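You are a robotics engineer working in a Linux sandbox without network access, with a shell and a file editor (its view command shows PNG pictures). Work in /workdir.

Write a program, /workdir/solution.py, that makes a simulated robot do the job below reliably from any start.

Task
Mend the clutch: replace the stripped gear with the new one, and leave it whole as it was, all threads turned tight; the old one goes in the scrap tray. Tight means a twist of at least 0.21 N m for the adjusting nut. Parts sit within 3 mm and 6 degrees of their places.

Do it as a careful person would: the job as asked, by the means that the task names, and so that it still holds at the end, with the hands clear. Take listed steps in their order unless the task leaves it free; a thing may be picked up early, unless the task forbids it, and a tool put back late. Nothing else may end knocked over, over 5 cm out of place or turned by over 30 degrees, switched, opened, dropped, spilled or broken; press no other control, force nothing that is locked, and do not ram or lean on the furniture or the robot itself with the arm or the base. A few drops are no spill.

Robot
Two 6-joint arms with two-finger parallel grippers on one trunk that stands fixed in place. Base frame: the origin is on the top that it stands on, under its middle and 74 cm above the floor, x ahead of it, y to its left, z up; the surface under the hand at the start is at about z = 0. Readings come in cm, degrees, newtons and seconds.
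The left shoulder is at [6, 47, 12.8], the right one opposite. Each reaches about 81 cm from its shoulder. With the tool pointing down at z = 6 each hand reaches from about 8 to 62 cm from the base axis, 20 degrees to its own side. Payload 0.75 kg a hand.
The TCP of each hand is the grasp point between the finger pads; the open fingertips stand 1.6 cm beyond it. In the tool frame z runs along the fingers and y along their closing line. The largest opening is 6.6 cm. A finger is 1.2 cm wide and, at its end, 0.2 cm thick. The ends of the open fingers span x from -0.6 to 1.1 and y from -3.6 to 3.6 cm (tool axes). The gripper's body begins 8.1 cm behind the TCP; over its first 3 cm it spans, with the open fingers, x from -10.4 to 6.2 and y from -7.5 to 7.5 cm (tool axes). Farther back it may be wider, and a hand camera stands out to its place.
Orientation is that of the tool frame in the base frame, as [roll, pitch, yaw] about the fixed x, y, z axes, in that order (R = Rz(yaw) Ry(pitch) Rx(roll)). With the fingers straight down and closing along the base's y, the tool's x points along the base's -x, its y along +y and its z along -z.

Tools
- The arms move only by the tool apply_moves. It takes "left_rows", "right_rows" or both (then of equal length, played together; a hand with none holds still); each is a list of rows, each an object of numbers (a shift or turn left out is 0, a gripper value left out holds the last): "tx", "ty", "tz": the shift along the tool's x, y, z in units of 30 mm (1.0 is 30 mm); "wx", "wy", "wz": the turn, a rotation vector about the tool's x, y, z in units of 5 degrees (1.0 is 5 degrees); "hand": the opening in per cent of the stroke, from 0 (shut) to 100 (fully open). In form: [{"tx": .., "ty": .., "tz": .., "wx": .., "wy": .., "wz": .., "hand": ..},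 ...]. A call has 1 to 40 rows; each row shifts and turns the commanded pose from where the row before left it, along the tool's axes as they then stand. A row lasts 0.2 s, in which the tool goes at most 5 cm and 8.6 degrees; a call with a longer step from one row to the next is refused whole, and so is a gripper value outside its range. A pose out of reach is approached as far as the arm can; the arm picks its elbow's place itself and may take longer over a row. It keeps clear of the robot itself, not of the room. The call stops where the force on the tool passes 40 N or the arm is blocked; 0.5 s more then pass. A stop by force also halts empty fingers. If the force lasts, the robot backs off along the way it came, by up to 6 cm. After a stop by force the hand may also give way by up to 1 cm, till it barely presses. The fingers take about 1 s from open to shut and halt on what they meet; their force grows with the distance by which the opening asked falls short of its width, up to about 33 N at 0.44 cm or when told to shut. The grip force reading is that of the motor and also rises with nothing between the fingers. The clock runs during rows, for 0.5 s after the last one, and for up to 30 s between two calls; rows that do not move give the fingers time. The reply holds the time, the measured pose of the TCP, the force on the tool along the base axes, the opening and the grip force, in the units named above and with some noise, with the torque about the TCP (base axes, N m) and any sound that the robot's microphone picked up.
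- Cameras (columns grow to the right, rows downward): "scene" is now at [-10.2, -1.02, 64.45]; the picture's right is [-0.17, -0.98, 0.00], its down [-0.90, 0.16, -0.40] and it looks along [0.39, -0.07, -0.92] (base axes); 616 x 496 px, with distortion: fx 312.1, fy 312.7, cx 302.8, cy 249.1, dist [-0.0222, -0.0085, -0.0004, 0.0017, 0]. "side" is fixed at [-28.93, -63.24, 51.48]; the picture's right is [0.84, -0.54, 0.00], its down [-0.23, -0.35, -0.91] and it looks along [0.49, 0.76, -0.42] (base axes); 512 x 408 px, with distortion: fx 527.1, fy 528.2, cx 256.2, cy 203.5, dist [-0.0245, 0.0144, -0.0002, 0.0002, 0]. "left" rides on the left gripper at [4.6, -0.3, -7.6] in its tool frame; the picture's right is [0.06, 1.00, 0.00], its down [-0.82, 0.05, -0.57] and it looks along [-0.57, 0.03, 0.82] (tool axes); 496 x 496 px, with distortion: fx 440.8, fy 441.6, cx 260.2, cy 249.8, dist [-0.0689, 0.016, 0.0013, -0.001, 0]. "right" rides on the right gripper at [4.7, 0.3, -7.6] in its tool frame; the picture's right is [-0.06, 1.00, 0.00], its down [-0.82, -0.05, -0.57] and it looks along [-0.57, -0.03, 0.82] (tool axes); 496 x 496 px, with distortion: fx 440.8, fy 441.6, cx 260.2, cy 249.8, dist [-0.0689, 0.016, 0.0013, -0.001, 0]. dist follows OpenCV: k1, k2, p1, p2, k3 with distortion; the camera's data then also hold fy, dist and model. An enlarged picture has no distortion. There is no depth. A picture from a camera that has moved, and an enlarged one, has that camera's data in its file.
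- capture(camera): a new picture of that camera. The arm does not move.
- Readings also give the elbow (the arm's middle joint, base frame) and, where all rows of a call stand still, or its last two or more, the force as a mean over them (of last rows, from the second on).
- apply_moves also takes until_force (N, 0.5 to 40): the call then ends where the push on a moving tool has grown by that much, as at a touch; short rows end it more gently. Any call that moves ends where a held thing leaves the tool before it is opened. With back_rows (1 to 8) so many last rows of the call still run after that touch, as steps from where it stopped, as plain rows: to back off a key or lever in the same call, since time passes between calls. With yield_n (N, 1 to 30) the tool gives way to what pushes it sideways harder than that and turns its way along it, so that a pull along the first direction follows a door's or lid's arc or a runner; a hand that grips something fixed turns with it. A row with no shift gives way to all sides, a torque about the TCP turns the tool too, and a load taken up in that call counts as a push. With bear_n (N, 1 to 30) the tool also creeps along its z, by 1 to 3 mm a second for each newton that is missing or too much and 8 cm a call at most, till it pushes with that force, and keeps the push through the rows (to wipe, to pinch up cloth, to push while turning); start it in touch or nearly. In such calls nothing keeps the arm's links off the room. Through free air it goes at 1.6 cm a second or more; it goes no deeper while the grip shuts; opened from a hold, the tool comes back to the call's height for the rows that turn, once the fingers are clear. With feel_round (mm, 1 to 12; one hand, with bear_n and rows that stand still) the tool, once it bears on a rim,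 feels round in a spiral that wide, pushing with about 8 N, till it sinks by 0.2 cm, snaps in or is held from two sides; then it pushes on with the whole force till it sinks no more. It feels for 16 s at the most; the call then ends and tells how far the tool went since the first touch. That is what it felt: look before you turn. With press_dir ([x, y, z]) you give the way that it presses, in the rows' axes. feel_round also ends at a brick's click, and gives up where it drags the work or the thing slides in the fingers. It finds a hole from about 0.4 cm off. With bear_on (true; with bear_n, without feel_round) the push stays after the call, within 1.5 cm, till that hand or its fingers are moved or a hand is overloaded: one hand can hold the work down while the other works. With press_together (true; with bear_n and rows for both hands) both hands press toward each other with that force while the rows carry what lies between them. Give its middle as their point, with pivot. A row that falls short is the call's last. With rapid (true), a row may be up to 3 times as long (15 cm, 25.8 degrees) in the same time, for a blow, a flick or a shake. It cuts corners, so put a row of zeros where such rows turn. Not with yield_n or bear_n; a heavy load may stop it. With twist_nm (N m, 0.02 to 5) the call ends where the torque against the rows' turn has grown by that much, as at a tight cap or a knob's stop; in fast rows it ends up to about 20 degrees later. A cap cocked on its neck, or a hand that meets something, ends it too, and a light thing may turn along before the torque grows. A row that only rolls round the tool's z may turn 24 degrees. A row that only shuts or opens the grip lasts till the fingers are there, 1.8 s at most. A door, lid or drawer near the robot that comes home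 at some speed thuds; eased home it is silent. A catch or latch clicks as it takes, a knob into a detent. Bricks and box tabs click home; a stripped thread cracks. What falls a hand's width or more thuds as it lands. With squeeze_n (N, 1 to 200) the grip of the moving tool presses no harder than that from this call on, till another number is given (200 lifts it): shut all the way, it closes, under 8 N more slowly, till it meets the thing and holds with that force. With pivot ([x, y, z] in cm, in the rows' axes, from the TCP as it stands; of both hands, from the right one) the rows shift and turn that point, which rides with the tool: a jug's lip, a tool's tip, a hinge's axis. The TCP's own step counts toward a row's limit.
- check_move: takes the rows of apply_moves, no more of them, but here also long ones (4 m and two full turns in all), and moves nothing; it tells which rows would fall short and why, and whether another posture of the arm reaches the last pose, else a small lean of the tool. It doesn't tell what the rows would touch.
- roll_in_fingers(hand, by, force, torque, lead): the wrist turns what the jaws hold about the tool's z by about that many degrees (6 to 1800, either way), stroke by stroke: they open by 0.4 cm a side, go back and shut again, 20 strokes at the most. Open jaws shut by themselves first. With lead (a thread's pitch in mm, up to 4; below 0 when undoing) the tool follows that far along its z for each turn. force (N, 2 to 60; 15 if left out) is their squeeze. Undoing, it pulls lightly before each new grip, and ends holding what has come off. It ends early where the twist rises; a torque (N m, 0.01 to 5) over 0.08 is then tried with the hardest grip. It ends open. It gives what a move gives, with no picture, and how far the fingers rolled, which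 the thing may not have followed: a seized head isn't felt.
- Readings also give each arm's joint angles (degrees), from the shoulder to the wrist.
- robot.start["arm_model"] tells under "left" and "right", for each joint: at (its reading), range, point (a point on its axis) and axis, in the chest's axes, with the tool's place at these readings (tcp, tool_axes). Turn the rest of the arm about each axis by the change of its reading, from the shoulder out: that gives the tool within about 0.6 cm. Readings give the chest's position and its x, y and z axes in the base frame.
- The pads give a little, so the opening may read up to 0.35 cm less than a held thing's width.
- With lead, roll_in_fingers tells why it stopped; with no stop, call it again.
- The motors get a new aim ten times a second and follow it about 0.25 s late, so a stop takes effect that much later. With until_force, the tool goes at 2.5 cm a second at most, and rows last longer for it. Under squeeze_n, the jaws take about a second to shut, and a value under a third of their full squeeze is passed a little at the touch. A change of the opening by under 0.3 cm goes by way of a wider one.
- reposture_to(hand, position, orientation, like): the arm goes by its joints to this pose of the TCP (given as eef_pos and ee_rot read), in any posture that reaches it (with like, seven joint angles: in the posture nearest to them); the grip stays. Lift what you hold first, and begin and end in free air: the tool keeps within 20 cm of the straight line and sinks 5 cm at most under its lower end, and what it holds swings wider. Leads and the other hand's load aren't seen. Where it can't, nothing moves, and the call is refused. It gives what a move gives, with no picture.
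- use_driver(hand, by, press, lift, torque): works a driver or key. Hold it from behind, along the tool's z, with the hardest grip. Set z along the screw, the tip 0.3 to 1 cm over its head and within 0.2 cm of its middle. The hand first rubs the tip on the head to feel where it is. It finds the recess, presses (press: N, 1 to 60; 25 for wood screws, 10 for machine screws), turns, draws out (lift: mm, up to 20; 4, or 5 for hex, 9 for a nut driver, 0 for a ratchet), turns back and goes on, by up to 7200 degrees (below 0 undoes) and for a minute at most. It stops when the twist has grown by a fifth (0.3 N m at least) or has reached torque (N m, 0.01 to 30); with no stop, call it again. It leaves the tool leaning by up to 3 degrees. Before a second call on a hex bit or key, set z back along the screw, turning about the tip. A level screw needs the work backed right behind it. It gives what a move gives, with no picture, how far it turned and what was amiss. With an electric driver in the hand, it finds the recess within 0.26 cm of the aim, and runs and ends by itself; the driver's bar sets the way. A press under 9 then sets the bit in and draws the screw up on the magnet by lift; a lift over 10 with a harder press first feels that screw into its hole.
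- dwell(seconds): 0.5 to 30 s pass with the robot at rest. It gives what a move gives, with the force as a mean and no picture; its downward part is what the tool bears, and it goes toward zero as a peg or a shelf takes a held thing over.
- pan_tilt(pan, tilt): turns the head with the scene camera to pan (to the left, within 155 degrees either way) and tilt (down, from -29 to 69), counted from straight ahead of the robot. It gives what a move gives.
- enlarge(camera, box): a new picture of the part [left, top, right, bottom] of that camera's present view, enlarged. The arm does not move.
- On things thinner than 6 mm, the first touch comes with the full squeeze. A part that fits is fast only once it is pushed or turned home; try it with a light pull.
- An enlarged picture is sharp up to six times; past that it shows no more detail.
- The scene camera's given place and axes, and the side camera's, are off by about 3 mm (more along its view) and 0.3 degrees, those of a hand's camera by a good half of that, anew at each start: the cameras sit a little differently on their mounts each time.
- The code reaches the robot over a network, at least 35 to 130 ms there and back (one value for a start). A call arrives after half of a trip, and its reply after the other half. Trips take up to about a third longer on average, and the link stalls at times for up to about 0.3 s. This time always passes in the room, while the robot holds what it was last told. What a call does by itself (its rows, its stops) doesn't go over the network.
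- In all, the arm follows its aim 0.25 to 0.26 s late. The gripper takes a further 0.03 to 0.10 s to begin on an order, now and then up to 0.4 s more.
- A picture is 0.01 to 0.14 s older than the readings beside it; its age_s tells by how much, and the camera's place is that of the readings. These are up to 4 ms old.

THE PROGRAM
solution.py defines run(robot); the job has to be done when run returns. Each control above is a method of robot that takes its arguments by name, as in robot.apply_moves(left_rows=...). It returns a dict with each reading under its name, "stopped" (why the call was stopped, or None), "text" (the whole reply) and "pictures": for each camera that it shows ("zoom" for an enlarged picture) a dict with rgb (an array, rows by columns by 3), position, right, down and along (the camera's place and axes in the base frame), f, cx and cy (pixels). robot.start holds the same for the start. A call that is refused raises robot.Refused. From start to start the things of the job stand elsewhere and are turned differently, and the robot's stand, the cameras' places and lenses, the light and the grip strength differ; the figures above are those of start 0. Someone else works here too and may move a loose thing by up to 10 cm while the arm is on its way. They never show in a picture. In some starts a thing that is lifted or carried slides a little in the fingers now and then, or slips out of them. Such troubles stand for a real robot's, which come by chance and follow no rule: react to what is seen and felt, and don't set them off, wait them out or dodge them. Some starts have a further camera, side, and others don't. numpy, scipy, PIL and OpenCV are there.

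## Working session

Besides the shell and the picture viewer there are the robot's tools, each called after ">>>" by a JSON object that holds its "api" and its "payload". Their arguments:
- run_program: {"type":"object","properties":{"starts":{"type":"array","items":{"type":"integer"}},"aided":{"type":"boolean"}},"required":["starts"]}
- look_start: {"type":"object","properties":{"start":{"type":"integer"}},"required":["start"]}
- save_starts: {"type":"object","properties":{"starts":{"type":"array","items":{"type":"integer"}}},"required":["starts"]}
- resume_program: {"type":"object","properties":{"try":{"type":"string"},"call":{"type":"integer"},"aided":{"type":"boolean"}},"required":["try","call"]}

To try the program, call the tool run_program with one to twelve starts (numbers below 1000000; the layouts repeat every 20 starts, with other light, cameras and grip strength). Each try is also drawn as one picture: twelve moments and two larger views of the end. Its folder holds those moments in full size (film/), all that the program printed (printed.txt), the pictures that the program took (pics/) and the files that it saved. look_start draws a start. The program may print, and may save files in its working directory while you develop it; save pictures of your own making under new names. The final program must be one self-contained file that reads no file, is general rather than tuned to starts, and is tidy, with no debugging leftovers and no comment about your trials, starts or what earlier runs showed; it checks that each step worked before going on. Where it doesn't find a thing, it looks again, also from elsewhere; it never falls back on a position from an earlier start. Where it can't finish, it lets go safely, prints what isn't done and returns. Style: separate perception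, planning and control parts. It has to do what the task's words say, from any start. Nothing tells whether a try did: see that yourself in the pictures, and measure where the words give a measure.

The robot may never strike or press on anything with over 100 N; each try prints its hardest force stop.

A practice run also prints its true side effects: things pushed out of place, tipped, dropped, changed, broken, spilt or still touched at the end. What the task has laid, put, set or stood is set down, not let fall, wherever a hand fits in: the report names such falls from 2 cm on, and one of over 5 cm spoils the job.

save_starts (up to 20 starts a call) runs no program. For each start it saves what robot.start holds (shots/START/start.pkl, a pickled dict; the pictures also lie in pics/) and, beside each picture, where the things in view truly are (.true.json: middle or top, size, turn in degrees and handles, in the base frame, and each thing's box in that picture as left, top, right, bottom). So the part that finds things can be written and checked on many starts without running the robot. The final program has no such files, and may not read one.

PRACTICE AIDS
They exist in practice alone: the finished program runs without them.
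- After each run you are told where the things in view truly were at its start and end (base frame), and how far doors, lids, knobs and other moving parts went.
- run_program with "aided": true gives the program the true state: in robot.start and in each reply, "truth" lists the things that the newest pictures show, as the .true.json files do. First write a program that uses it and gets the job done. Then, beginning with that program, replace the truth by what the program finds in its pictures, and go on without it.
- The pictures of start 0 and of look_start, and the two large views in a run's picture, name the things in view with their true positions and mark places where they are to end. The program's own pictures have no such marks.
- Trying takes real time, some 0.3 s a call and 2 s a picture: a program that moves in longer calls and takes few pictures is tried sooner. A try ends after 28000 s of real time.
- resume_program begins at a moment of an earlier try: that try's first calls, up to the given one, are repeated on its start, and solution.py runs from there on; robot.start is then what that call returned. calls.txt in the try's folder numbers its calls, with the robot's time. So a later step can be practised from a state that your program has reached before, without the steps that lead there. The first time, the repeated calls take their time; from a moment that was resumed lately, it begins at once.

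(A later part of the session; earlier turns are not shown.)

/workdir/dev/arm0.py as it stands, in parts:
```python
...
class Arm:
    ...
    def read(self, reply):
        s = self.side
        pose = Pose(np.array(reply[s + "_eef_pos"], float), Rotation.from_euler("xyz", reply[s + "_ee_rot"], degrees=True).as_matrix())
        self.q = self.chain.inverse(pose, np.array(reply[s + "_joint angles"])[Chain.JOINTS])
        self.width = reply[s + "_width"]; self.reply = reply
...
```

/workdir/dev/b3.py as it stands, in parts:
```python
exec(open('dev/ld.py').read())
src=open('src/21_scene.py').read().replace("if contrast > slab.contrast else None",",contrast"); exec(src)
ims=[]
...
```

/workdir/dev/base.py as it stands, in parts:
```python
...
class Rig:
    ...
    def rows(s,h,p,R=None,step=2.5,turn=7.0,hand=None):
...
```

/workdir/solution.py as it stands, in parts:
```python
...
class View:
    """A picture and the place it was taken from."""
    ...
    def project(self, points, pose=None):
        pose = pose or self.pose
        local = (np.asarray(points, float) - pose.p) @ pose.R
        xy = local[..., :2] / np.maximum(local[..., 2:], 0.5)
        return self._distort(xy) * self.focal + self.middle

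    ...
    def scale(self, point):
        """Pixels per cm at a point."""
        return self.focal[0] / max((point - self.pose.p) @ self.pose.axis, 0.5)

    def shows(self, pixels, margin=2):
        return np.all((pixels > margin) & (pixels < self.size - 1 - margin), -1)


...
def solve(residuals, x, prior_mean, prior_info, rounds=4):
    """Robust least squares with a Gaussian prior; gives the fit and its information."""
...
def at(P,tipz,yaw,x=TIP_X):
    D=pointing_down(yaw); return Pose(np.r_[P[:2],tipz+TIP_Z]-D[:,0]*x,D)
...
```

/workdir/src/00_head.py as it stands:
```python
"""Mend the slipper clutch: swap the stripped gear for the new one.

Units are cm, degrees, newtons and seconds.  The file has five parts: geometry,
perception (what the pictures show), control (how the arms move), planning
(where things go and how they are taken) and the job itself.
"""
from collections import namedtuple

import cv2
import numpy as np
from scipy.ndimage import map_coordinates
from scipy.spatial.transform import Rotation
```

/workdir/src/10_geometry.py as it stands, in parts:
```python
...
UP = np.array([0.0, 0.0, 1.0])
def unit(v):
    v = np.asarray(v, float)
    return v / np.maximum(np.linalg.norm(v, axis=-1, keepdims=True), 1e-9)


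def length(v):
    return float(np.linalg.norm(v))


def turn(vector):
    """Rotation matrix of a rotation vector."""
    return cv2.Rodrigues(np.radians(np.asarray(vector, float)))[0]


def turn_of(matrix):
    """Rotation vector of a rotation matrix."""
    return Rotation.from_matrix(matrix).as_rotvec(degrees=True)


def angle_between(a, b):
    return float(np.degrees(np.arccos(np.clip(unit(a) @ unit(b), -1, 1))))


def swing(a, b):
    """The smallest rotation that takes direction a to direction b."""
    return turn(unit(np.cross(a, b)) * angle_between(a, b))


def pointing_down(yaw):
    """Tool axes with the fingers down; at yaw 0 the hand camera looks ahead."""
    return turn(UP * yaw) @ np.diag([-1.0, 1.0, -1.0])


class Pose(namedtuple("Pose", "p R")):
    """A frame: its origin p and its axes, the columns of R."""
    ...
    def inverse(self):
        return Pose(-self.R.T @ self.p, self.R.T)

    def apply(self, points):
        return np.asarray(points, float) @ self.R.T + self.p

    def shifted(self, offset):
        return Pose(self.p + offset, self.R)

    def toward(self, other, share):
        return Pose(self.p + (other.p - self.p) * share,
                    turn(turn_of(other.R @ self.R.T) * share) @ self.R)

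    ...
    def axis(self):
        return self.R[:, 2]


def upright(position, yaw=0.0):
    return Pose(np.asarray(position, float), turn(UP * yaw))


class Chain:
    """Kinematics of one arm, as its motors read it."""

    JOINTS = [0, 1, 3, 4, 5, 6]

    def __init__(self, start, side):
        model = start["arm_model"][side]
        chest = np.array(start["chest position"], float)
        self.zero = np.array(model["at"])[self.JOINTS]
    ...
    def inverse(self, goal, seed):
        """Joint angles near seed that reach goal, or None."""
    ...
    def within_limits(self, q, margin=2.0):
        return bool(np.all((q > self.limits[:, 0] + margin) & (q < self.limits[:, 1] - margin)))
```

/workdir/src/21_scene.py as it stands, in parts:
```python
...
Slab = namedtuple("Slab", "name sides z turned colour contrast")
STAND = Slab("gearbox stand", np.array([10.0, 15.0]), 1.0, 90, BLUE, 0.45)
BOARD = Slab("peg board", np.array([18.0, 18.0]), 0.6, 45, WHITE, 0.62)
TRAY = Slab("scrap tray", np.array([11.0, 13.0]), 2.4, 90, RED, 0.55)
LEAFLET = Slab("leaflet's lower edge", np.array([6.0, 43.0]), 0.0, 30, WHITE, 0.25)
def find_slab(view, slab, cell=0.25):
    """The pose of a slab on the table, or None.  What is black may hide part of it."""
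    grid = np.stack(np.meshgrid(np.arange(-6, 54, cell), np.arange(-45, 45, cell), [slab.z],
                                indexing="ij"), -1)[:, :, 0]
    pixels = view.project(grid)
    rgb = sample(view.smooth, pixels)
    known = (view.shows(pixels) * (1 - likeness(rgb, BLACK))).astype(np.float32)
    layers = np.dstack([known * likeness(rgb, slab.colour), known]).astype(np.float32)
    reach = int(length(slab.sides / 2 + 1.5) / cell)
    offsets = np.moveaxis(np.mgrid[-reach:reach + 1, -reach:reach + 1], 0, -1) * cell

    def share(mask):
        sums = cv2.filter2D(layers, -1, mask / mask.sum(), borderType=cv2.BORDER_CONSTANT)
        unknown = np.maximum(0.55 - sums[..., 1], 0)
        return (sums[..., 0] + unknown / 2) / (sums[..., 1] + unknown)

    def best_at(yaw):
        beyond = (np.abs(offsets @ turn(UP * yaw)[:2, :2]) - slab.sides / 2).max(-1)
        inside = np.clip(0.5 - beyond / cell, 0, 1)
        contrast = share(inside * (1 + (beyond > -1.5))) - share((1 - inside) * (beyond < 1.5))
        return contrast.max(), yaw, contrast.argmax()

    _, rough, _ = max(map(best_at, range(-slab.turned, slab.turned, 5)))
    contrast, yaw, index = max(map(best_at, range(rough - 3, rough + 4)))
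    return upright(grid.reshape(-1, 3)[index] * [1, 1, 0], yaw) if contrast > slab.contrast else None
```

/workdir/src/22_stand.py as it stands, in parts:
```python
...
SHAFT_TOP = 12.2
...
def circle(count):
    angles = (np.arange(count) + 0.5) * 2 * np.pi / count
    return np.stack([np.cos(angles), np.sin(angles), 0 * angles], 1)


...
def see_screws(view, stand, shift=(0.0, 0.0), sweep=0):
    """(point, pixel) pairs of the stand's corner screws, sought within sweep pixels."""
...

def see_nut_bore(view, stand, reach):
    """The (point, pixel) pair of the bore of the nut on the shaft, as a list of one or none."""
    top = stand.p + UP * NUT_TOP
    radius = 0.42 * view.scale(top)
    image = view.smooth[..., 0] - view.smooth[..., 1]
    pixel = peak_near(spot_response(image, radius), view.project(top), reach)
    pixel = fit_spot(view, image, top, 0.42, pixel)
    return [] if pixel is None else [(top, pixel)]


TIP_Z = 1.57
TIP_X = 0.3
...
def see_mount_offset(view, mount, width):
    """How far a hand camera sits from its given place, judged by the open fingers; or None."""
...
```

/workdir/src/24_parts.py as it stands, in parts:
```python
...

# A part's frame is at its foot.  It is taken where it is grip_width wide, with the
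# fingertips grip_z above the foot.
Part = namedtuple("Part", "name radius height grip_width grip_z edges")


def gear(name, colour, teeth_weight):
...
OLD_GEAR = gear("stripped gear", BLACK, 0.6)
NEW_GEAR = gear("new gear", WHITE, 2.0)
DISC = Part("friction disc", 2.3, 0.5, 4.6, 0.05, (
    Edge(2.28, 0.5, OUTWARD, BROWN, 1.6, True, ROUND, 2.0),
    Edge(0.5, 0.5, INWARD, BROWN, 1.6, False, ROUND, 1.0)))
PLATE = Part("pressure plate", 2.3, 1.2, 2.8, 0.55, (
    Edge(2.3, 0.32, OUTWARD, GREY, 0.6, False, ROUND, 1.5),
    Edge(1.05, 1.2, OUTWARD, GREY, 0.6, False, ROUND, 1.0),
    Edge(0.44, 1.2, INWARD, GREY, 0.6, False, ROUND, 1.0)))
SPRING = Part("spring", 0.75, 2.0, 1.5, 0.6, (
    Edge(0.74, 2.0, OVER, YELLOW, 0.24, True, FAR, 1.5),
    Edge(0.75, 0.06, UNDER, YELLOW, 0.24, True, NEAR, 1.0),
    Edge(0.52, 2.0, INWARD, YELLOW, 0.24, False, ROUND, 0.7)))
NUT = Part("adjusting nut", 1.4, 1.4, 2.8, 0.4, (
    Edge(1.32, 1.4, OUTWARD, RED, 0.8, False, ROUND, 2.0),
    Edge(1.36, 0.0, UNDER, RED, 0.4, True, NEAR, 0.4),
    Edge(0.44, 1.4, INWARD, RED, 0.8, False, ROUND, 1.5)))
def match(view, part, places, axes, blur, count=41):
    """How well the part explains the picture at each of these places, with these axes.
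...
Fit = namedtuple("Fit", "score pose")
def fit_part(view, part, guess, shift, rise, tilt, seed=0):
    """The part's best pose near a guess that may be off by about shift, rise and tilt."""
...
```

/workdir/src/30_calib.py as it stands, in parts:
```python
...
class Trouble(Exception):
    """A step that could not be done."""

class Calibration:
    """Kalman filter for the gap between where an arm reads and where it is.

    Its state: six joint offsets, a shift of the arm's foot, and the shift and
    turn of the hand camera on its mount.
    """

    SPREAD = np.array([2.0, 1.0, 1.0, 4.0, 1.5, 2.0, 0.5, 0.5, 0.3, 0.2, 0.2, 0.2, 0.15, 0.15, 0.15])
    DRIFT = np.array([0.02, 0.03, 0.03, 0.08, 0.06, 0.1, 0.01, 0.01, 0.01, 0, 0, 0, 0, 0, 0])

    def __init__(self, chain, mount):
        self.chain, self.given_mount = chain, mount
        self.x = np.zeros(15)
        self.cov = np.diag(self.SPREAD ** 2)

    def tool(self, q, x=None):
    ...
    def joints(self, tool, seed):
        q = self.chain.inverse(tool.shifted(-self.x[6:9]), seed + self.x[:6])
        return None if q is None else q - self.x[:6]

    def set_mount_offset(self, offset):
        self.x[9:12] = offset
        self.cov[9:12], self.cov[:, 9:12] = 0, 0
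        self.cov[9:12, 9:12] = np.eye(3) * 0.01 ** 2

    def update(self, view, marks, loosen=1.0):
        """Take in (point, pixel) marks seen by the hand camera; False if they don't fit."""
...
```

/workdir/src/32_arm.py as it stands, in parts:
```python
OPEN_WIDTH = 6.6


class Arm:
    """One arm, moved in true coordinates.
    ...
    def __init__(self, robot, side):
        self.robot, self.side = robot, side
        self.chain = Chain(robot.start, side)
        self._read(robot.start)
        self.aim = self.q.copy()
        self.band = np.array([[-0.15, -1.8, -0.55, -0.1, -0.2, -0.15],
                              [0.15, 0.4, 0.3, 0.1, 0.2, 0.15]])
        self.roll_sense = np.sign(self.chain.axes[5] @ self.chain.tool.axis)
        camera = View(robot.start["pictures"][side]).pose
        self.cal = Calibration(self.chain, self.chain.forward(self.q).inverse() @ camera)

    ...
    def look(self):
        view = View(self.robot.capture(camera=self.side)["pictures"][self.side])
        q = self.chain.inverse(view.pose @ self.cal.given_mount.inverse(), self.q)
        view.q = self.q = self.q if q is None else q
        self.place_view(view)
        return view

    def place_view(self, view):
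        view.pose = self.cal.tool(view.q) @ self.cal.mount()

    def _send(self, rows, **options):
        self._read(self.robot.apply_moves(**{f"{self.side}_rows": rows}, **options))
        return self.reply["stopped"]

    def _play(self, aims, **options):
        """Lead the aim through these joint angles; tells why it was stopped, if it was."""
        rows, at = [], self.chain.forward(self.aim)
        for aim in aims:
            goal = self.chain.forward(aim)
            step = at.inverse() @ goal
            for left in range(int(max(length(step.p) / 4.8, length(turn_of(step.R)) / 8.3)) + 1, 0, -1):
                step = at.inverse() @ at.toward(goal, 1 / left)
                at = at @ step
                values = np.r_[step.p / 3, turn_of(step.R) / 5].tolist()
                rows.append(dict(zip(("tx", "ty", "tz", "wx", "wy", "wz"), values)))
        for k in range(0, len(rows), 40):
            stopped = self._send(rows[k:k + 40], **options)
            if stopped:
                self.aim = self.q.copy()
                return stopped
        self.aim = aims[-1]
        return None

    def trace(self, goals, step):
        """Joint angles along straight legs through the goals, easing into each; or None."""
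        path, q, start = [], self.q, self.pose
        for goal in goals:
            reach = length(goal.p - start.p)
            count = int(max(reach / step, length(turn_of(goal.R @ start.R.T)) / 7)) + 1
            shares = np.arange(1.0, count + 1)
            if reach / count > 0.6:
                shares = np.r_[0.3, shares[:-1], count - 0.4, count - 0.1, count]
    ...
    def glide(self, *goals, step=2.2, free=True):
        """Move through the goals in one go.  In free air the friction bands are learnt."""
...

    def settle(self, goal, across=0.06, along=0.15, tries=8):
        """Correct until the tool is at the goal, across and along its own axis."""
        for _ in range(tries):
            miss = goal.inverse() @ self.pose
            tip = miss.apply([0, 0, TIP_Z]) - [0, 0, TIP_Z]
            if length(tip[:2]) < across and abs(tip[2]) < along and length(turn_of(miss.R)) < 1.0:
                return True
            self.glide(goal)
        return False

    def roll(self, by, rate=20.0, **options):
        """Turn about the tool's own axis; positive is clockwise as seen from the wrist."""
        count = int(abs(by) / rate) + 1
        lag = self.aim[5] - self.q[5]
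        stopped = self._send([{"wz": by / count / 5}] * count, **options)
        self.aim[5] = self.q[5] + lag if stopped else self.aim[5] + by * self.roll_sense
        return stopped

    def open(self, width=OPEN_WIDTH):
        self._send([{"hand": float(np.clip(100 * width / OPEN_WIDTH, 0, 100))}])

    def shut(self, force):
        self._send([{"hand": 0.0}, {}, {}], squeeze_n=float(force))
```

View /workdir/pics/m.png

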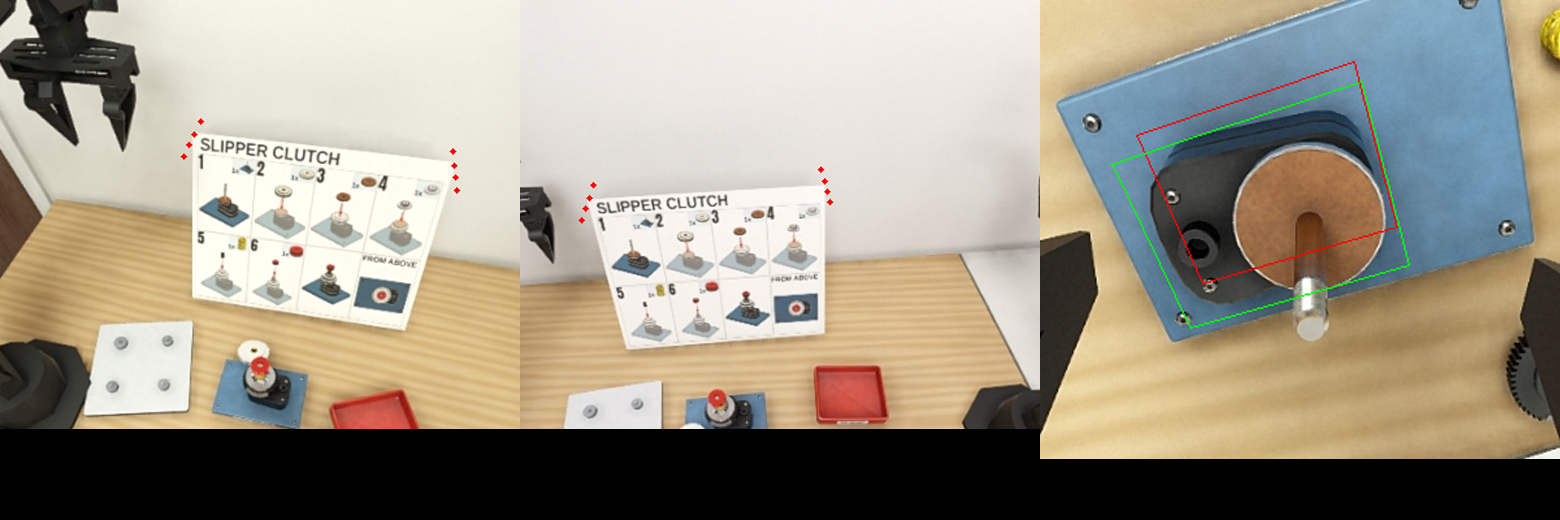

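```bash
cd /workdir && python3 - <<'E'
s=open('src/00_head.py').read()
s=s.replace("from collections import namedtuple\n","from collections import namedtuple\nfrom dataclasses import dataclass\n")
open('src/00_head.py','w').write(s)
s=open('src/21_scene.py').read().replace("BLUE, 0.45","BLUE, 0.35")
s=s.replace('''    grid = np.stack(np.meshgrid(np.arange(-6, 54, cell), np.arange(-45, 45, cell), [slab.z],
                                indexing="ij"), -1)[:, :, 0]
''','''    grid = level_grid([24, 0, slab.z], (30, 45), cell)
''')
open('src/21_scene.py','w').write(s)
s=open('src/10_geometry.py').read()
s=s.replace('''class Chain:''','''def level_grid(middle, reach, cell):
    """Points of a level rectangle that reaches that far in x and y from its middle."""
    x, y = (np.arange(-half, half + cell / 2, cell) for half in reach)
    return np.stack(np.meshgrid(x, y, [0.0], indexing="ij"), -1)[:, :, 0] + middle


class Chain:''')
s=s.replace('''    def toward(self''','''    def backed(self, distance):
        return self.shifted(-self.axis * distance)

    def toward(self''')
open('src/10_geometry.py','w').write(s)
s=open('src/24_parts.py').read()
s=s.replace('''
# A part's frame is at its foot.  It is taken where it is grip_width wide, with the
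# fingertips grip_z above the foot.
Part = namedtuple("Part", "name radius height grip_width grip_z edges")
''','''

@dataclass(frozen=True, eq=False)
class Part:
    """A part's frame is at its foot.  It is taken with the fingertips grip_z above that."""
    name: str
    radius: float
    height: float
    grip_width: float
    grip_z: float
    edges: tuple
''')
s+='''def see_part(view, part, guess):
    """The part's pose near a guess, or None.  Height and tilt change only on clear evidence."""
    fits = [(fit_part(view, part, guess, *spread), handicap) for spread, handicap in (
        ((0.15, 0.01, 0.1), 0.0), ((0.15, 0.2, 3.0), 0.07), ((0.4, 0.4, 12.0), 0.1))]
    best, _ = max(fits, key=lambda pair: pair[0].score - pair[1])
    return best.pose if best.score > 1.2 else None


def spot_part(view, part, places):
    """The likeliest of these places for the part to lie at."""
    places = places[view.shows(view.project(places), 5)]
    if not len(places):
        return Fit(0.0, None)
    blur = max(0.1 * view.scale(places.mean(0)), 1.0)
    scores = np.concatenate([match(view, part, some, UP, blur, 19)
                             for some in np.array_split(places, len(places) // 3000 + 1)])
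    return fit_part(view, part, upright(places[scores.argmax()]), 0.2, 0.01, 0.1)


'''
open('src/24_parts.py','w').write(s)
s=open('src/22_stand.py').read()
s=s.replace('''def see_nut_bore''','''def see_stand(view, stand):
    """Where the stand is now, judged by its screws; or None."""
    def moved(x):
        return stand @ upright([x[0], x[1], 0], x[2])

    for sweep, least in ((0, 2), (40, 3)):
        marks = see_screws(view, stand, sweep=sweep)
        if len(marks) < least:
            continue
        points, pixels = map(np.array, zip(*marks))
        points = stand.inverse().apply(points)

        def residuals(x):
            return (view.project(moved(x).apply(points)) - pixels).ravel()

        x, _ = solve(residuals, np.zeros(3), np.zeros(3), np.eye(3) * 1e-3)
        if np.abs(residuals(x)).max() < 2.0:
            return moved(x)
    return None


def see_nut_bore''')
open('src/22_stand.py','w').write(s)

s=open('src/30_calib.py').read()
s=s.replace('''

class Calibration''','''

class Setback(Trouble):
    """A step that went wrong but can be begun again."""


class Calibration''').replace("2.0, 0.5, 0.5, 0.3","2.0, 0.9, 0.7, 0.3")
open('src/30_calib.py','w').write(s)

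s=open('src/32_arm.py').read()
s=s.replace("OPEN_WIDTH = 6.6\n","OPEN_WIDTH = 6.6\nTRAVEL_HEIGHT = 16.0\n")
s=s.replace('''        self.aim = self.q.copy()
        self.band''','''        self.aim, self.home = self.q.copy(), self.q.copy()
        self.holding = False
        self.band''')
s=s.replace('''            stopped = self._send(rows[k:k + 40], **options)
            if stopped:
                self.aim = self.q.copy()
                return stopped
        self.aim = aims[-1]
        return None
''','''            stopped = self._send(rows[k:k + 40], **options)
            if stopped:
                break
        self.aim = self.q.copy() if stopped else aims[-1]
        if self.holding and self.width < 0.5:
            raise Setback("it slipped out of the fingers")
        return stopped

    def posture(self, goal):
        """Joint angles that reach the goal with some room to spare, or None."""
        q = self.cal.joints(goal, self.home)
        if q is not None:
            q[5] = (q[5] + 180) % 360 - 180
        return q if q is not None and self.chain.within_limits(q) else None
''')
s=s.replace('''    def settle(self''','''    def travel(self, goal):
        """Go to the goal; unless it is close by, over the top of everything on the table."""
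        start = self.pose
        if length((goal.p - start.p)[:2]) < 2.5 and length(turn_of(goal.R @ start.R.T)) < 20:
            return self.glide(goal)
        tops = [pose.shifted(UP * max(TRAVEL_HEIGHT - pose.p[2], 0)) for pose in (start, goal)]
        end = self.posture(goal)
        halfway = self.cal.tool(self.q if end is None else (self.q + end) / 2)
        return self.glide(tops[0], Pose((tops[0].p + tops[1].p) / 2, halfway.R), tops[1], goal)

    def settle(self''')
s=s.replace('''    def open(self, width=OPEN_WIDTH):
''','''    def open(self, width=OPEN_WIDTH):
        self.holding = False
''')
s=s.replace('''    def shut(self, force):
        self._send([{"hand": 0.0}, {}, {}], squeeze_n=float(force))
''','''    def shut(self, width):
        """Close the fingers on something of about this width."""
        self._send([{"hand": 0.0}, {}, {}], squeeze_n=200.0)
        if not -0.65 < self.width - width < 0.25:
            raise Setback("the fingers missed it")
        self.holding = True
''')
open('src/32_arm.py','w').write(s)
E
cat > src/34_plan.py <<'E'
# =============================================================================
# Planning
# =============================================================================

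HUB_TOP = 6.0
TRAY_FLOOR = 0.4


def outside(excess):
    """Signed distance from a box, given how far points lie beyond each of its faces."""
    return np.linalg.norm(np.maximum(excess, 0), axis=-1) + np.minimum(excess.max(-1), 0)


class Prism(namedtuple("Prism", "pose half rounding top")):
    """A solid whose footprint is a rectangle, widened all round by rounding."""

    def gap(self, points):
        local = (points - self.pose.p) @ self.pose.R[:, :2]
        return outside(np.abs(local) - self.half) - self.rounding

    def distance(self, points):
        return outside(np.stack([self.gap(points), points[..., 2] - self.top], -1))


def post(place, radius, top):
    return Prism(upright(place), np.zeros(2), radius, top)


class Site:
    """What is known of the things on the table."""

    def __init__(self, stand, tray, board, leaflet):
        self.stand, self.tray, self.board, self.leaflet = stand, tray, board, leaflet
        self.stack = [OLD_GEAR, DISC, PLATE, SPRING, NUT]
        self.loose = {}

    def seat(self, part):
        """The part's place on the shaft."""
        below = self.stack[:self.stack.index(part)] if part in self.stack else self.stack
        return self.stand.p + UP * (HUB_TOP + sum(other.height for other in below))

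    def supports(self):
        found = [Prism(self.stand, STAND.sides / 2, 0, 1.4), Prism(self.tray, TRAY.sides / 2, 0, TRAY_FLOOR)]
        if self.board:
            found.append(Prism(self.board, BOARD.sides / 2, 0, 0.6))
            found += [post(self.board.apply([x, y, 0]), 1.1, 1.7) for x in (-4.2, 4.5) for y in (-4.6, 4.3)]
        return found

    def obstacles(self, part):
        """All that the hand must keep off while it deals with this part."""
        found = [post([0, 0, 0], 5.5, 9.0), post([-1, 0, 0], 3.5, 60.0),
                 post([4, 47, 0], 12.0, 15.0), post([4, -47, 0], 12.0, 15.0),
                 Prism(self.stand @ upright([0, -1.2, 0]), [0.7, 1.7], 1.8, HUB_TOP),
                 post(self.stand.p, 0.4, SHAFT_TOP)]
        found += [post(self.stand.p, other.radius, self.seat(other)[2] + other.height)
                  for other in self.stack if other is not part]
        found += [post(pose.p, other.radius, pose.p[2] + other.height)
                  for other, pose in self.loose.items() if other is not part]
        for way in ([1, 0], [-1, 0], [0, 1], [0, -1]):
            wall = self.tray @ upright(np.r_[way * (TRAY.sides / 2 - 0.3), 0])
            found.append(Prism(wall, (1 - np.abs(way)) * (TRAY.sides / 2 - 0.3), 0.3, 2.8))
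        if self.leaflet:
            sheet = self.leaflet @ Pose(np.array([-3.2, 0, 0]), turn([0, 30, 0])) @ upright([15, 0, 0])
            found.append(Prism(sheet, [15, 22], 0, 26.5))
        return found

    def on_ground(self, points):
        """The points, raised or lowered onto whatever bears a part there."""
        tops = [support.top * (support.gap(points) < 0) for support in self.supports()]
        return np.concatenate([points[..., :2], np.max(tops, 0)[..., None]], -1)

    def places_near(self, middle, reach):
        """Places at which a loose part might lie."""
        places = self.on_ground(level_grid(middle, (reach, reach), 0.25).reshape(-1, 3))
        if self.leaflet:
            local = self.leaflet.inverse().apply(places)
            places = places[(local[:, 0] < -3.5) | (np.abs(local[:, 1]) > 23 + 0.5 * local[:, 0])]
        return places

    def in_tray(self, pose):
        return bool(np.all(np.abs(self.tray.inverse().apply(pose.p)) < np.r_[TRAY.sides / 2 - 2.5, 1.2]))

    def free_spot(self, part):
        """Level ground with room all round, near the stand on its left."""
        spots = self.on_ground(level_grid([20, 21, 0], (15, 15), 0.5).reshape(-1, 3))
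        room = np.min([np.abs(support.gap(spots)) for support in self.supports()]
                      + [obstacle.gap(spots) - 1.5 - 0.1 * min(obstacle.top, 25)
                         for obstacle in self.obstacles(part)], 0) - max(part.radius, 1.5)
        return spots[np.argmax(20 * np.minimum(room, 1.7) - np.linalg.norm(spots - self.stand.p, axis=1))]


def gripper_points(width):
    """Points on the gripper, in tool axes."""
    def block(x, y, z):
        spans = [np.linspace(low, high, int(abs(high - low) / 0.9) + 2) for low, high in (x, y)]
        return np.stack(np.meshgrid(*spans, z), -1).reshape(-1, 3)

    finger = np.vstack([block((-0.2 - 0.48 * up, 0.8 + 0.23 * up),
                              (width / 2 + 0.1 * up, width / 2 + 0.25 + 0.5 * min(up, 6)), [TIP_Z - up])
                        for up in (0, 0.7, 1.5, 2.5, 3.5, 5, 6.5)])
    return np.vstack([finger, finger * [1, -1, 1],
                      block((-2.2, 2.2), (-7.6, 7.6), [-7.3, -10]),
                      block((3.6, 6.6), (-1.5, 1.5), [-7.2, -10]),
                      block((-11.9, -4), (-2, 2), [-10, -14.4]),
                      block((-3.5, 3.5), (-3.5, 3.5), [-13, -17, -21])])


def opening_for(part):
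    return min(part.grip_width + 1.3, OPEN_WIDTH)


def choose(arm, site, part, options):
    """Of (cost, tool pose) options, the cheapest that the arm reaches with the gripper clear."""
    points = gripper_points(opening_for(part))
    wanted = np.clip(0.25 * (TIP_Z - points[:, 2]), 0, 1.5)
    solids = site.supports() + site.obstacles(part)
    ranked = []
    for cost, tool in options:
        swept = np.stack([tool.backed(distance).apply(points) for distance in (0, 3)])
        room = np.min([solid.distance(swept) for solid in solids] + [swept[..., 2]], (0, 1))
        if room.min() > -0.5:
            ranked.append((cost + 4 * max((wanted - room).max(), 0.1), tool))
    for _, tool in sorted(ranked, key=lambda pair: pair[0]):
        above = tool.shifted(UP * (TRAVEL_HEIGHT - tool.p[2]))
        if all(arm.posture(pose) is not None for pose in (tool, tool.backed(5), above)):
            return tool
    return None


YAWS = range(-180, 180, 15)


def plan_grasp(arm, site, part, pose):
    """A tool pose that takes the part square on, or leaning if it lies askew; or None."""
    pinch = pose.apply([0, 0, part.grip_z + 0.3])
    options = []
    for yaw in YAWS:
        down = pointing_down(yaw)
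        closing = unit(down[:, 1] - pose.axis * (down[:, 1] @ pose.axis))
        square = np.stack([np.cross(pose.axis, closing), closing, -pose.axis], 1)
        askew = np.degrees(np.arctan2(-square[2, 0], -square[2, 2]))
        for lean in {0, 8 * round(askew / 16), 8 * round(askew / 13)}:
            R = square @ turn([0, lean, 0])
            if angle_between(R[:, 2], -UP) < 50:
                cost = abs(yaw) / 180 + abs(lean) / 20 + angle_between(R[:, 2], -UP) / 60
                options.append((cost, Pose(pinch - R @ [TIP_X, 0, TIP_Z - 0.3], R)))
    return choose(arm, site, part, options)


def tool_for(R, held, place):
    """The tool pose nearest to R that stands the held part upright at a place."""
    R = swing(R @ held.axis, UP) @ R
    return Pose(place - R @ held.p, R)


def plan_release(arm, site, part, held, place):
    tool = choose(arm, site, part, [(abs(yaw) / 180, tool_for(pointing_down(yaw), held, place)) for yaw in YAWS])
    if tool is None:
        raise Trouble(f"there is no way to put the {part.name} at {np.round(place)}")
    return tool


E
cat > src/36_job.py <<'E'
# =============================================================================
# The job
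# =============================================================================

PITCH = 0.125
THREAD_START = 11.85
STROKE = 180
STROKE_YAWS = (-110, 70)
TIGHT = 0.30
PECKS = [(0, 0), (0, 0), (0.15, 0), (-0.15, 0), (0, 0.15), (0, -0.15), (0.15, 0.15), (-0.15, -0.15),
         (0.15, -0.15), (-0.15, 0.15), (0.3, 0), (-0.3, 0)]


class Job:
    def __init__(self, robot):
        self.robot = robot
        self.left, self.right = Arm(robot, "left"), Arm(robot, "right")
        self.arm = None
        self.site = None
        self.held = None

    # ---- looking ----------------------------------------------------------------

    def rest(self, arm):
        arm.travel(Pose(np.array([34.0, 44.0 if arm is self.left else -44.0, 24.0]), pointing_down(0)))

    def use(self, arm):
        """Clear the way for this arm, or with None for the scene camera."""
        if self.arm not in (None, arm):
            self.rest(self.arm)
        self.arm = arm

    def scene(self):
        return View(self.robot.capture(camera="scene")["pictures"]["scene"])

    def find(self, slab):
        """Look for a large thing with the scene camera, turning the head if need be."""
        for pan in (None, 25, -25, 0):
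            if pan is not None:
                self.robot.pan_tilt(pan=pan, tilt=62)
            pose = find_slab(self.scene(), slab)
            if pose:
                return pose
        raise Trouble(f"the {slab.name} is not to be seen")

    def survey(self):
        for arm in (self.left, self.right):
            self.rest(arm)
        stand, tray = self.find(STAND), self.find(TRAY)
        view = self.scene()
        self.site = Site(stand, tray, find_slab(view, BOARD), find_slab(view, LEAFLET))
        for arm in (self.right, self.left):
            self.use(arm)
            self.calibrate()

    def look_at_stand(self, yaw=0, height=18.0, back=4.0):
        R = pointing_down(yaw)
        self.arm.travel(Pose(self.site.stand.p + UP * height + R[:, 0] * back, R))
        return self.arm.look()

    def calibrate(self):
        """Learn where the hand truly is, from the stand's screws and the nut's bore."""
        arm, stand, good = self.arm, self.site.stand, 0
        inward = -1 if arm is self.left else 1
        for yaw, height, back in ((0, 20, 6), (80, 18, 9), (0, 17, 4), (20, 21, 7), (-20, 19, 5), (45, 19, 7)):
            view = self.look_at_stand(yaw * inward, height, back)
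            offset = None if good else see_mount_offset(view, arm.cal.given_mount, arm.width)
            if offset is not None:
                arm.cal.set_mount_offset(offset)
                arm.place_view(view)
            marks = see_nut_bore(view, stand, 30 if good else 130)
            if marks:
                marks += see_screws(view, stand, marks[0][1] - view.project(marks[0][0]), 10 if good else 50)
            good += len(marks) >= 4 and arm.cal.update(view, marks)
            if good == 3:
                return
        if not good:
            raise Trouble(f"the {arm.side} hand's camera does not make out the stand")

    def check_stand(self):
        """Measure anew where the stand is, as it is not fixed; gives the picture."""
        for attempt in range(2):
            for yaw, height, back in ((0, 16.5, 2.5), (-20, 16, 1), (20, 16, 1), (0, 20, 6)):
                view = self.look_at_stand(yaw, height, back)
                stand = see_stand(view, self.site.stand)
                if stand:
                    self.site.stand = stand
                    return view
            self.rest(self.arm)
            self.site.stand = self.find(STAND)
        raise Trouble("the hand camera does not make out the stand")

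    def on_shaft(self, part):
        """The part's pose if it is the uppermost on the shaft, else None."""
        view, site = self.check_stand(), self.site
        seat = site.seat(part)
        likeliest = spot_part(view, part, seat + np.outer(np.arange(0, SHAFT_TOP + 0.1 - seat[2], 0.1), UP))
        if likeliest.pose and likeliest.pose.p[2] > seat[2] + 0.35:
            seat[2] = likeliest.pose.p[2]
        pose = see_part(view, part, upright(seat))
        return pose if pose and length((pose.p - seat)[:2]) < 0.4 else None

    def sightings(self, part):
        """Places where the part may be, from more and more pictures."""
        site = self.site
        last = site.loose[part].p if part in site.loose else site.stand.p + [3, 10, 0]
        if part in site.loose:
            yield last
        self.use(None)
        whole, fits = self.scene(), []
        for middle in level_grid([22, 0, 0], (12, 25), 24).reshape(-1, 3):
            corners = whole.project(level_grid(middle, (16, 16), 32).reshape(-1, 3))
            box = np.clip([corners.min(0), corners.max(0)], 0, whole.size - 1).astype(int)
            if np.ptp(box, axis=0).min() > 30:
                view = View(self.robot.enlarge(camera="scene", box=box.ravel().tolist())["pictures"]["zoom"])
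                fits.append(spot_part(view, part, site.places_near(middle, 14)))
        yield from (fit.pose.p for fit in sorted(fits, key=lambda fit: -fit.score)[:3] if fit.score > 0.7)
        yield from site.on_ground(site.stand.apply([[7, 0, 0], [0, 8, 0], [-7, 0, 0], [5, -8, 0]]))
        yield from site.on_ground(last + 9 * circle(6))

    def locate(self, part):
        """Bring a hand over the part and see just how it lies."""
        site = self.site
        arms = (self.right, self.left) if part is OLD_GEAR else (self.left, self.right)
        if part in site.stack or part in site.loose and length((site.loose[part].p - site.stand.p)[:2]) < 2:
            self.use(arms[0])
            pose = self.on_shaft(part)
            if pose:
                return pose
        for place in self.sightings(part):
            plans = ((arm, plan_grasp(arm, site, part, upright(place + UP * 4))) for arm in arms)
            arm, tool = next((plan for plan in plans if plan[1]), (None, None))
            if tool:
                self.use(arm)
                arm.travel(tool.shifted(tool.R[:, 0] * 1.0))
                view = arm.look()
                pose = see_part(view, part, spot_part(view, part, site.places_near(place, 8)).pose)
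                if pose:
                    site.loose[part] = pose
                    return pose
        raise Trouble(f"the {part.name} is not to be found")

    def see_held(self, part):
        """Measure how the part sits in the fingers; gives the picture."""
        view = self.arm.look()
        pose = see_part(view, part, self.arm.pose @ self.held)
        if pose:
            self.held = self.arm.pose.inverse() @ pose
        return view

    # ---- taking and putting -------------------------------------------------------

    def take(self, part):
        pose = self.locate(part)
        arm, site = self.arm, self.site
        grasp = plan_grasp(arm, site, part, pose)
        if grasp is None:
            raise Trouble(f"the hand cannot get at the {part.name}")
        arm.travel(grasp.backed(part.height - part.grip_z + 0.7))
        closer = see_part(arm.look(), part, pose)
        if closer is None or length(closer.p - pose.p) > 1.0:
            raise Setback("it is no longer where it was")
        grasp = Pose(closer.p, swing(pose.axis, closer.axis)) @ grasp.shifted(-pose.p)
        arm.open(opening_for(part))
        arm.settle(grasp.backed(part.height - part.grip_z + 0.4), across=0.12, along=0.4)
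        arm.glide(grasp, step=0.5, free=False)
        if (grasp.inverse() @ arm.pose).p[2] < -0.4:
            raise Setback("the fingers met something on the way down")
        arm.settle(grasp, across=0.2, along=0.08, tries=3, free=False)
        self.held = arm.pose.inverse() @ closer
        self.held.p[1] = 0
        arm.shut(part.grip_width)
        if part in site.stack:
            site.stack.remove(part)
        site.loose.pop(part, None)
        if length((closer.p - site.stand.p)[:2]) < 0.5:
            self.slide(SHAFT_TOP + 0.6)
        else:
            arm.glide(arm.pose.shifted(UP * 1.5), step=0.5, free=False)

    def foot(self):
        return (self.arm.pose @ self.held).p

    def slide(self, z):
        """Move the held part along the shaft, in short legs that follow where it leads."""
        legs = int(abs(z - self.foot()[2]) / 2.2) + 1
        start = self.arm.pose
        for rise in np.linspace(0, z - self.foot()[2], legs + 1)[1:]:
            self.arm.glide(start.shifted(UP * rise), step=0.4, free=False)
            if abs(self.arm.pose.p[2] - start.p[2] - rise) > 0.7:
                return False
        return True

    def let_go(self, part):
        self.arm.open(opening_for(part))
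        self.arm.glide(self.arm.pose.backed(2.5), step=0.8, free=False)
        self.arm.open()

    def set_down(self, part, place):
        arm = self.arm
        self.see_held(part)
        tool = plan_release(arm, self.site, part, self.held, place)
        arm.travel(tool.shifted(UP * 1.5))
        self.see_held(part)
        arm.glide(tool_for(tool.R, self.held, place - UP * 0.15), step=0.35, free=False)
        self.site.loose[part] = upright(np.r_[self.foot()[:2], place[2]])
        self.let_go(part)

    def park(self, part):
        self.set_down(part, self.site.free_spot(part))

    def scrap(self, part):
        self.site.tray = self.find(TRAY)
        self.set_down(part, self.site.tray.p + UP * TRAY_FLOOR)
        if not self.site.in_tray(self.locate(part)):
            raise Setback("it does not lie in the tray")

    def mount(self, part):
        """Thread the held part onto the shaft and lower it to its seat."""
        arm, site = self.arm, self.site
        self.check_stand()
        self.see_held(part)
        tip = site.stand.p + UP * SHAFT_TOP
        tool = plan_release(arm, site, part, self.held, site.seat(part))
        arm.travel(tool_for(tool.R, self.held, tip + UP * 1.2))
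        for x, y in PECKS:
            self.see_held(part)
            start = tool_for(tool.R, self.held, tip + [x, y, 0.35])
            arm.settle(start, across=0.05)
            arm.glide(start.shifted(-UP * 0.95), step=0.2, free=False)
            if self.foot()[2] < SHAFT_TOP - 0.22:
                break
            arm.glide(start.shifted(UP * 0.4), step=0.4, free=False)
        else:
            self.park(part)
            raise Setback("it does not go onto the shaft")
        if part is not NUT:
            self.slide(site.seat(part)[2] - 0.15)
        site.stack.append(part)
        self.let_go(part)
        pose = self.on_shaft(part)
        if pose is None or pose.p[2] > (THREAD_START if part is NUT else site.seat(part)[2]) + 0.3:
            raise Setback("it does not sit in its place")

    def move(self, part, put):
        """Take the part from wherever it is and put it, beginning again after a setback."""
        for _ in range(8):
            try:
                self.take(part)
                return put(part)
            except Setback as setback:
                print(f"{part.name}: {setback}; trying again")
                if self.arm.holding:
                    self.site.loose[part] = upright(self.site.on_ground(self.foot()))
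                self.let_go(part)
        raise Trouble(f"the {part.name} could not be moved")

    # ---- the nut --------------------------------------------------------------------

    def grip_nut(self, z, yaw):
        """Close on the nut, whose foot is at height z, with the wrist's axis on the shaft's."""
        arm = self.arm
        grip = Pose(self.site.stand.p + UP * (z + NUT.grip_z + TIP_Z), pointing_down(yaw))
        arm.travel(grip.backed(1.6))
        arm.open(opening_for(NUT))
        arm.settle(grip, across=0.05, along=0.1)
        arm.shut(NUT.grip_width)

    def unscrew(self):
        self.use(self.left)
        for z in np.arange(self.site.seat(NUT)[2], THREAD_START + PITCH * 0.9, PITCH * STROKE / 360):
            self.check_stand()
            self.grip_nut(z, STROKE_YAWS[0])
            self.arm.roll(-STROKE, rate=15)
            self.let_go(NUT)

    def tighten(self):
        self.use(self.left)
        arm, seat = self.arm, self.site.seat(NUT)[2]
        for stroke in range(24):
            self.on_shaft(NUT)
            self.grip_nut(max(THREAD_START - stroke * PITCH * STROKE / 360, seat), STROKE_YAWS[1])
            arm.glide(arm.pose.shifted(-UP * 0.15), step=0.3, free=False)
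            stopped = arm.roll(STROKE, rate=10, twist_nm=0.12)
            if stopped:
                for _ in range(15):
                    arm.roll(4)
                    if abs(arm.torque[2]) > TIGHT + 0.05:
                        break
            self.let_go(NUT)
            if stopped:
                return

    def mend(self):
        self.survey()
        self.locate(NEW_GEAR)
        self.unscrew()
        for part in (NUT, SPRING, PLATE, DISC):
            self.move(part, self.park)
        self.move(OLD_GEAR, self.scrap)
        for part in (NEW_GEAR, DISC, PLATE, SPRING, NUT):
            self.move(part, self.mount)
        self.tighten()
        self.on_shaft(NUT)
        self.use(None)


def run(robot):
    Job(robot).mend()
E
python3 - <<'E'
s=open('/workdir/src/32_arm.py').read()
s=s.replace("along=0.15, tries=8):","along=0.15, tries=8, free=True):").replace("            self.glide(goal)\n        return False","            self.glide(goal, free=free)\n        return False")
open('/workdir/src/32_arm.py','w').write(s)
E
cat > dev/spy.py <<'E'

import pickle, time, traceback
np.set_printoptions(precision=2,suppress=True,linewidth=220)
def note(*a):
    with open('log.txt','a') as f: print('%4d %5.0f'%(SP.n,SP.clock),*a,file=f)
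class Spy:
    def __init__(s,robot): s.r=robot; s.start=robot.start; s.Refused=robot.Refused; s.n=0; s.clock=0; s.truth={}; s.pics=[]; s.fresh=set()
    def __getattr__(s,name):
        def f(**k):
            r=getattr(s.r,name)(**k); s.n+=1
            if r.get('pictures'): s.fresh={t['name'] for t in r.get('truth',[])}
            for t in r.get('truth',[]):
                if 'centre' in t: s.truth[t['name']]=t
            if 'clock' in r:
                s.clock=r['clock']
                extra=[l for l in r['text'].split('\n') if not l.startswith(('left_','right_','chest','head','clock','left joints','right joints'))]
                if extra or r['stopped']: note('   #',name,r['stopped'],[e for e in extra if str(r['stopped']) not in e])
            return r
        return f
    def tr(s,n):
        t=[v for k,v in s.truth.items() if n in k and k in s.fresh]; return t[0] if t else None
def keep(view,**k):
    if not hasattr(view,'png'): view.png=cv2.imencode('.png',view.rgb.astype(np.uint8))[1]
    SP.pics.append(dict(n=SP.n,png=view.png,p=view.pose.p,R=view.pose.R,focal=view.focal,middle=view.middle,dist=view.dist,**k))
def wrapf(name,after):
    f=globals()[name]
    def g(*a,**k):
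        r=f(*a,**k); after(r,*a,**k); return r
    globals()[name]=g
def a_part(r,view,part,guess,*a,**k):
    t=SP.tr(part.name); who=traceback.extract_stack()[-3].name
    keep(view,kind='part',part=part.name,guess=tuple(guess),truth=t,who=who,got=r and tuple(r))
    note('  see',who,part.name,None if r is None else '%s lean %s moved %s'%(r.p,np.degrees(r.axis[:2]),r.p-guess.p),t and ('ERR %s tilt %s'%(r.apply([0,0,part.height/2])-t['centre'],t['tilt']) if r else 'TRUE %s tilt %s'%(t['centre'],t['tilt'])))
def a_spot(r,view,part,places,*a,**k):
    t=SP.tr(part.name); keep(view,kind='spot',part=part.name,truth=t,lo=places.min(0),hi=places.max(0))
    if len(places)>200: note('  spot',part.name,'%.2f'%r.score,r.pose and r.pose.p,t and t['centre'])
def a_stand(r,view,stand):
    t=SP.tr('stand'); keep(view,kind='stand',guess=tuple(stand),truth=t,got=r and tuple(r))
    if r is None or length(r.p-stand.p)>.05: note('  stand',r and (r.p,round(turn_of(r.R)[2],1)),t and (t['centre'],t['yaw'],t['tilt']))
wrapf('see_part',a_part); wrapf('spot_part',a_spot); wrapf('see_stand',a_stand)
def wrapm(cls,name,after=None,before=None):
    f=getattr(cls,name)
    def g(s,*a,**k):
        if before: before(s,*a,**k)
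        r=f(s,*a,**k)
        if after: after(s,r,*a,**k)
        return r
    setattr(cls,name,g)
def st(a,tag,*more):
    p=a.pose; note('   ',tag,p.p,'lean',np.degrees(p.axis[:2]),'q6 %.0f'%a.q[5],'F',a.force,'Tz',a.torque[2],'w',a.width,*more)
for n in ('take','park','scrap','mount','unscrew','tighten','locate'):
    wrapm(Job,n,before=lambda s,*a,n=n,**k:note(n.upper(),a[0].name if a and hasattr(a[0],'name') else ''))
wrapm(Arm,'shut',lambda s,r,w:st(s,'shut',s.squeeze))
wrapm(Arm,'roll',lambda s,r,by,**k:st(s,'roll %d'%by))
wrapm(Arm,'glide',lambda s,r,*g,**k:st(s,'touch','miss',s.pose.p-g[-1].p) if s.holding and not k.get('free',True) or np.abs(s.force).max()>14 else None)
wrapm(Calibration,'update',lambda s,r,v,m:note('cal',len(m),r,s.x[:12]))
def anchor(s):
    if s.arm is s.right and 'gearbox stand' in SP.truth:
        t=SP.truth['gearbox stand']; s.site.stand=upright(np.array(t['centre'])*[1,1,0],t['yaw']+90)
wrapm(Job,'calibrate',before=anchor)
_print=print
def print(*a,**k):
    _print(*a,**k)
    if not k: note('PRINT',*a)
_run=run
def run(robot):
    global SP
    SP=Spy(robot)
    try: (main if 'main' in globals() else _run)(SP)
    except Exception: note('CRASH',traceback.format_exc()); raise
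    finally: pickle.dump(SP.pics,open('pics.pkl','wb')); note('END')
E
cat > mk.sh <<'E'
# mk.sh: debug build; mk.sh eN: with experiment; mk.sh final: tidy build
if [ "$1" = final ]; then cat src/*.py > solution.py; else cat src/*.py dev/spy.py ${1:+dev/$1.py} > solution.py; fi
python3 -m py_compile solution.py
E
sh mk.sh
```

```text
(no output)
```

>>> {"api": "run_program", "payload": {"starts": [4], "aided": true}}

```text
start 4: the program crashed; ended at 664 s after 324 calls; force stops 0; side effects: none; picture: runs/013_start4/film.png
truly, at the start (base frame, cm): new gear middle [24.0, 27.2, 2.4], turned -90.0 degrees; friction disc middle [19.5, 2.0, 7.6], turned -90.0 degrees; pressure plate middle [19.5, 2.0, 8.5], turned -90.0 degrees; clutch spring middle [19.5, 2.0, 10.1], turned -90.0 degrees; adjusting nut middle [19.5, 2.0, 11.8], turned -90.0 degrees; stripped gear middle [19.5, 2.0, 6.7], turned -90.0 degrees; scrap tray top [18.2, -22.3, 0.4], turned -105.0 degrees; clutch leaflet middle [44.4, 4.4, 13.3], turned -82.0 degrees; gearbox stand middle [19.5, 2.0, 6.1], turned -90.0 degrees; peg board middle [19.5, 23.0, 1.1], turned -90.0 degrees; scrap tray middle [18.2, -22.3, 1.4], turned -105.0 degrees
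truly, at the end (base frame, cm): new gear middle [24.0, 27.2, 2.4], turned -90.0 degrees; friction disc middle [19.0, 19.8, 1.1], turned -86.0 degrees; pressure plate middle [5.9, 16.6, 0.6], turned -90.0 degrees; clutch spring middle [7.5, 10.5, 1.0], turned -75.0 degrees; adjusting nut middle [10.9, 5.4, 0.7], turned -96.0 degrees; stripped gear middle [19.5, 1.9, 6.7], turned -85.0 degrees; scrap tray top [18.2, -22.3, 0.4], turned -105.0 degrees; peg board middle [19.5, 23.0, 1.1], turned -90.0 degrees; scrap tray middle [18.2, -22.3, 1.4], turned -105.0 degrees; clutch leaflet middle [44.4, 4.4, 13.3], turned -82.0 degrees
friction disc: the fingers missed it; trying again
Traceback (most recent call last):
  File "solution.py", line 1306, in run
    try: (main if 'main' in globals() else _run)(SP)
         ~~~~~~~~~~~~~~~~~~~~~~~~~~~~~~~~~~~~~~~^^^^
  File "solution.py", line 1237, in run
    Job(robot).mend()
    ~~~~~~~~~~~~~~~^^
  File "solution.py", line 1228, in mend
    self.move(OLD_GEAR, self.scrap)
    ~~~~~~~~~^^^^^^^^^^^^^^^^^^^^^^
  File "solution.py", line 1177, in move
    self.take(part)
    ~~~~~~~~~^^^^^^
  File "solution.py", line 1282, in g
    r=f(s,*a,**k)
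  File "solution.py", line 1082, in take
    pose = self.locate(part)
  File "solution.py", line 1282, in g
    r=f(s,*a,**k)
  File "solution.py", line 1063, in locate
    arm.travel(tool.shifted(tool.R[:, 0] * 1.0))
    ~~~~~~~~~~^^^^^^^^^^^^^^^^^^^^^^^^^^^^^^^^^^
  File "solution.py", line 735, in travel
    return self.glide(tops[0], Pose((tops[0].p + tops[1].p) / 2, halfway.R), tops[1], goal)
           ~~~~~~~~~~^^^^^^^^^^^^^^^^^^^^^^^^^^^^^^^^^^^^^^^^^^^^^^^^^^^^^^^^^^^^^^^^^^^^^^
  File "solution.py", line 1282, in g
    r=f(s,*a,**k)
  File "solution.py", line 720, in glide
    stopped = self._play(aims + [aims[-1]] * 2 + [path[-1] + self.band.mean(0)])
  File "solution.py", line 675, in _play
    values = np.r_[step.p / 3, turn_of(step.R) / 5].tolist()
                               ~~~~~~~^^^^^^^^
  File "solution.py", line 38, in turn_of
    return Rotation.from_matrix(matrix).as_rotvec(degrees=True)
           ~~~~~~~~~~~~~~~~~~~~^^^^^^^^
  File "scipy/spatial/transform/_rotation.pyx", line 1143, in scipy.spatial.transform._rotation.Rotation.from_matrix
ValueError: Non-positive determinant (left-handed or null coordinate frame) in rotation matrix 0: [[ 1704659.47 -2640202.79   837816.24]
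 [-2640202.8   4089186.68 -1297622.67]
 [  837816.21 -1297622.62   411774.94]].
```

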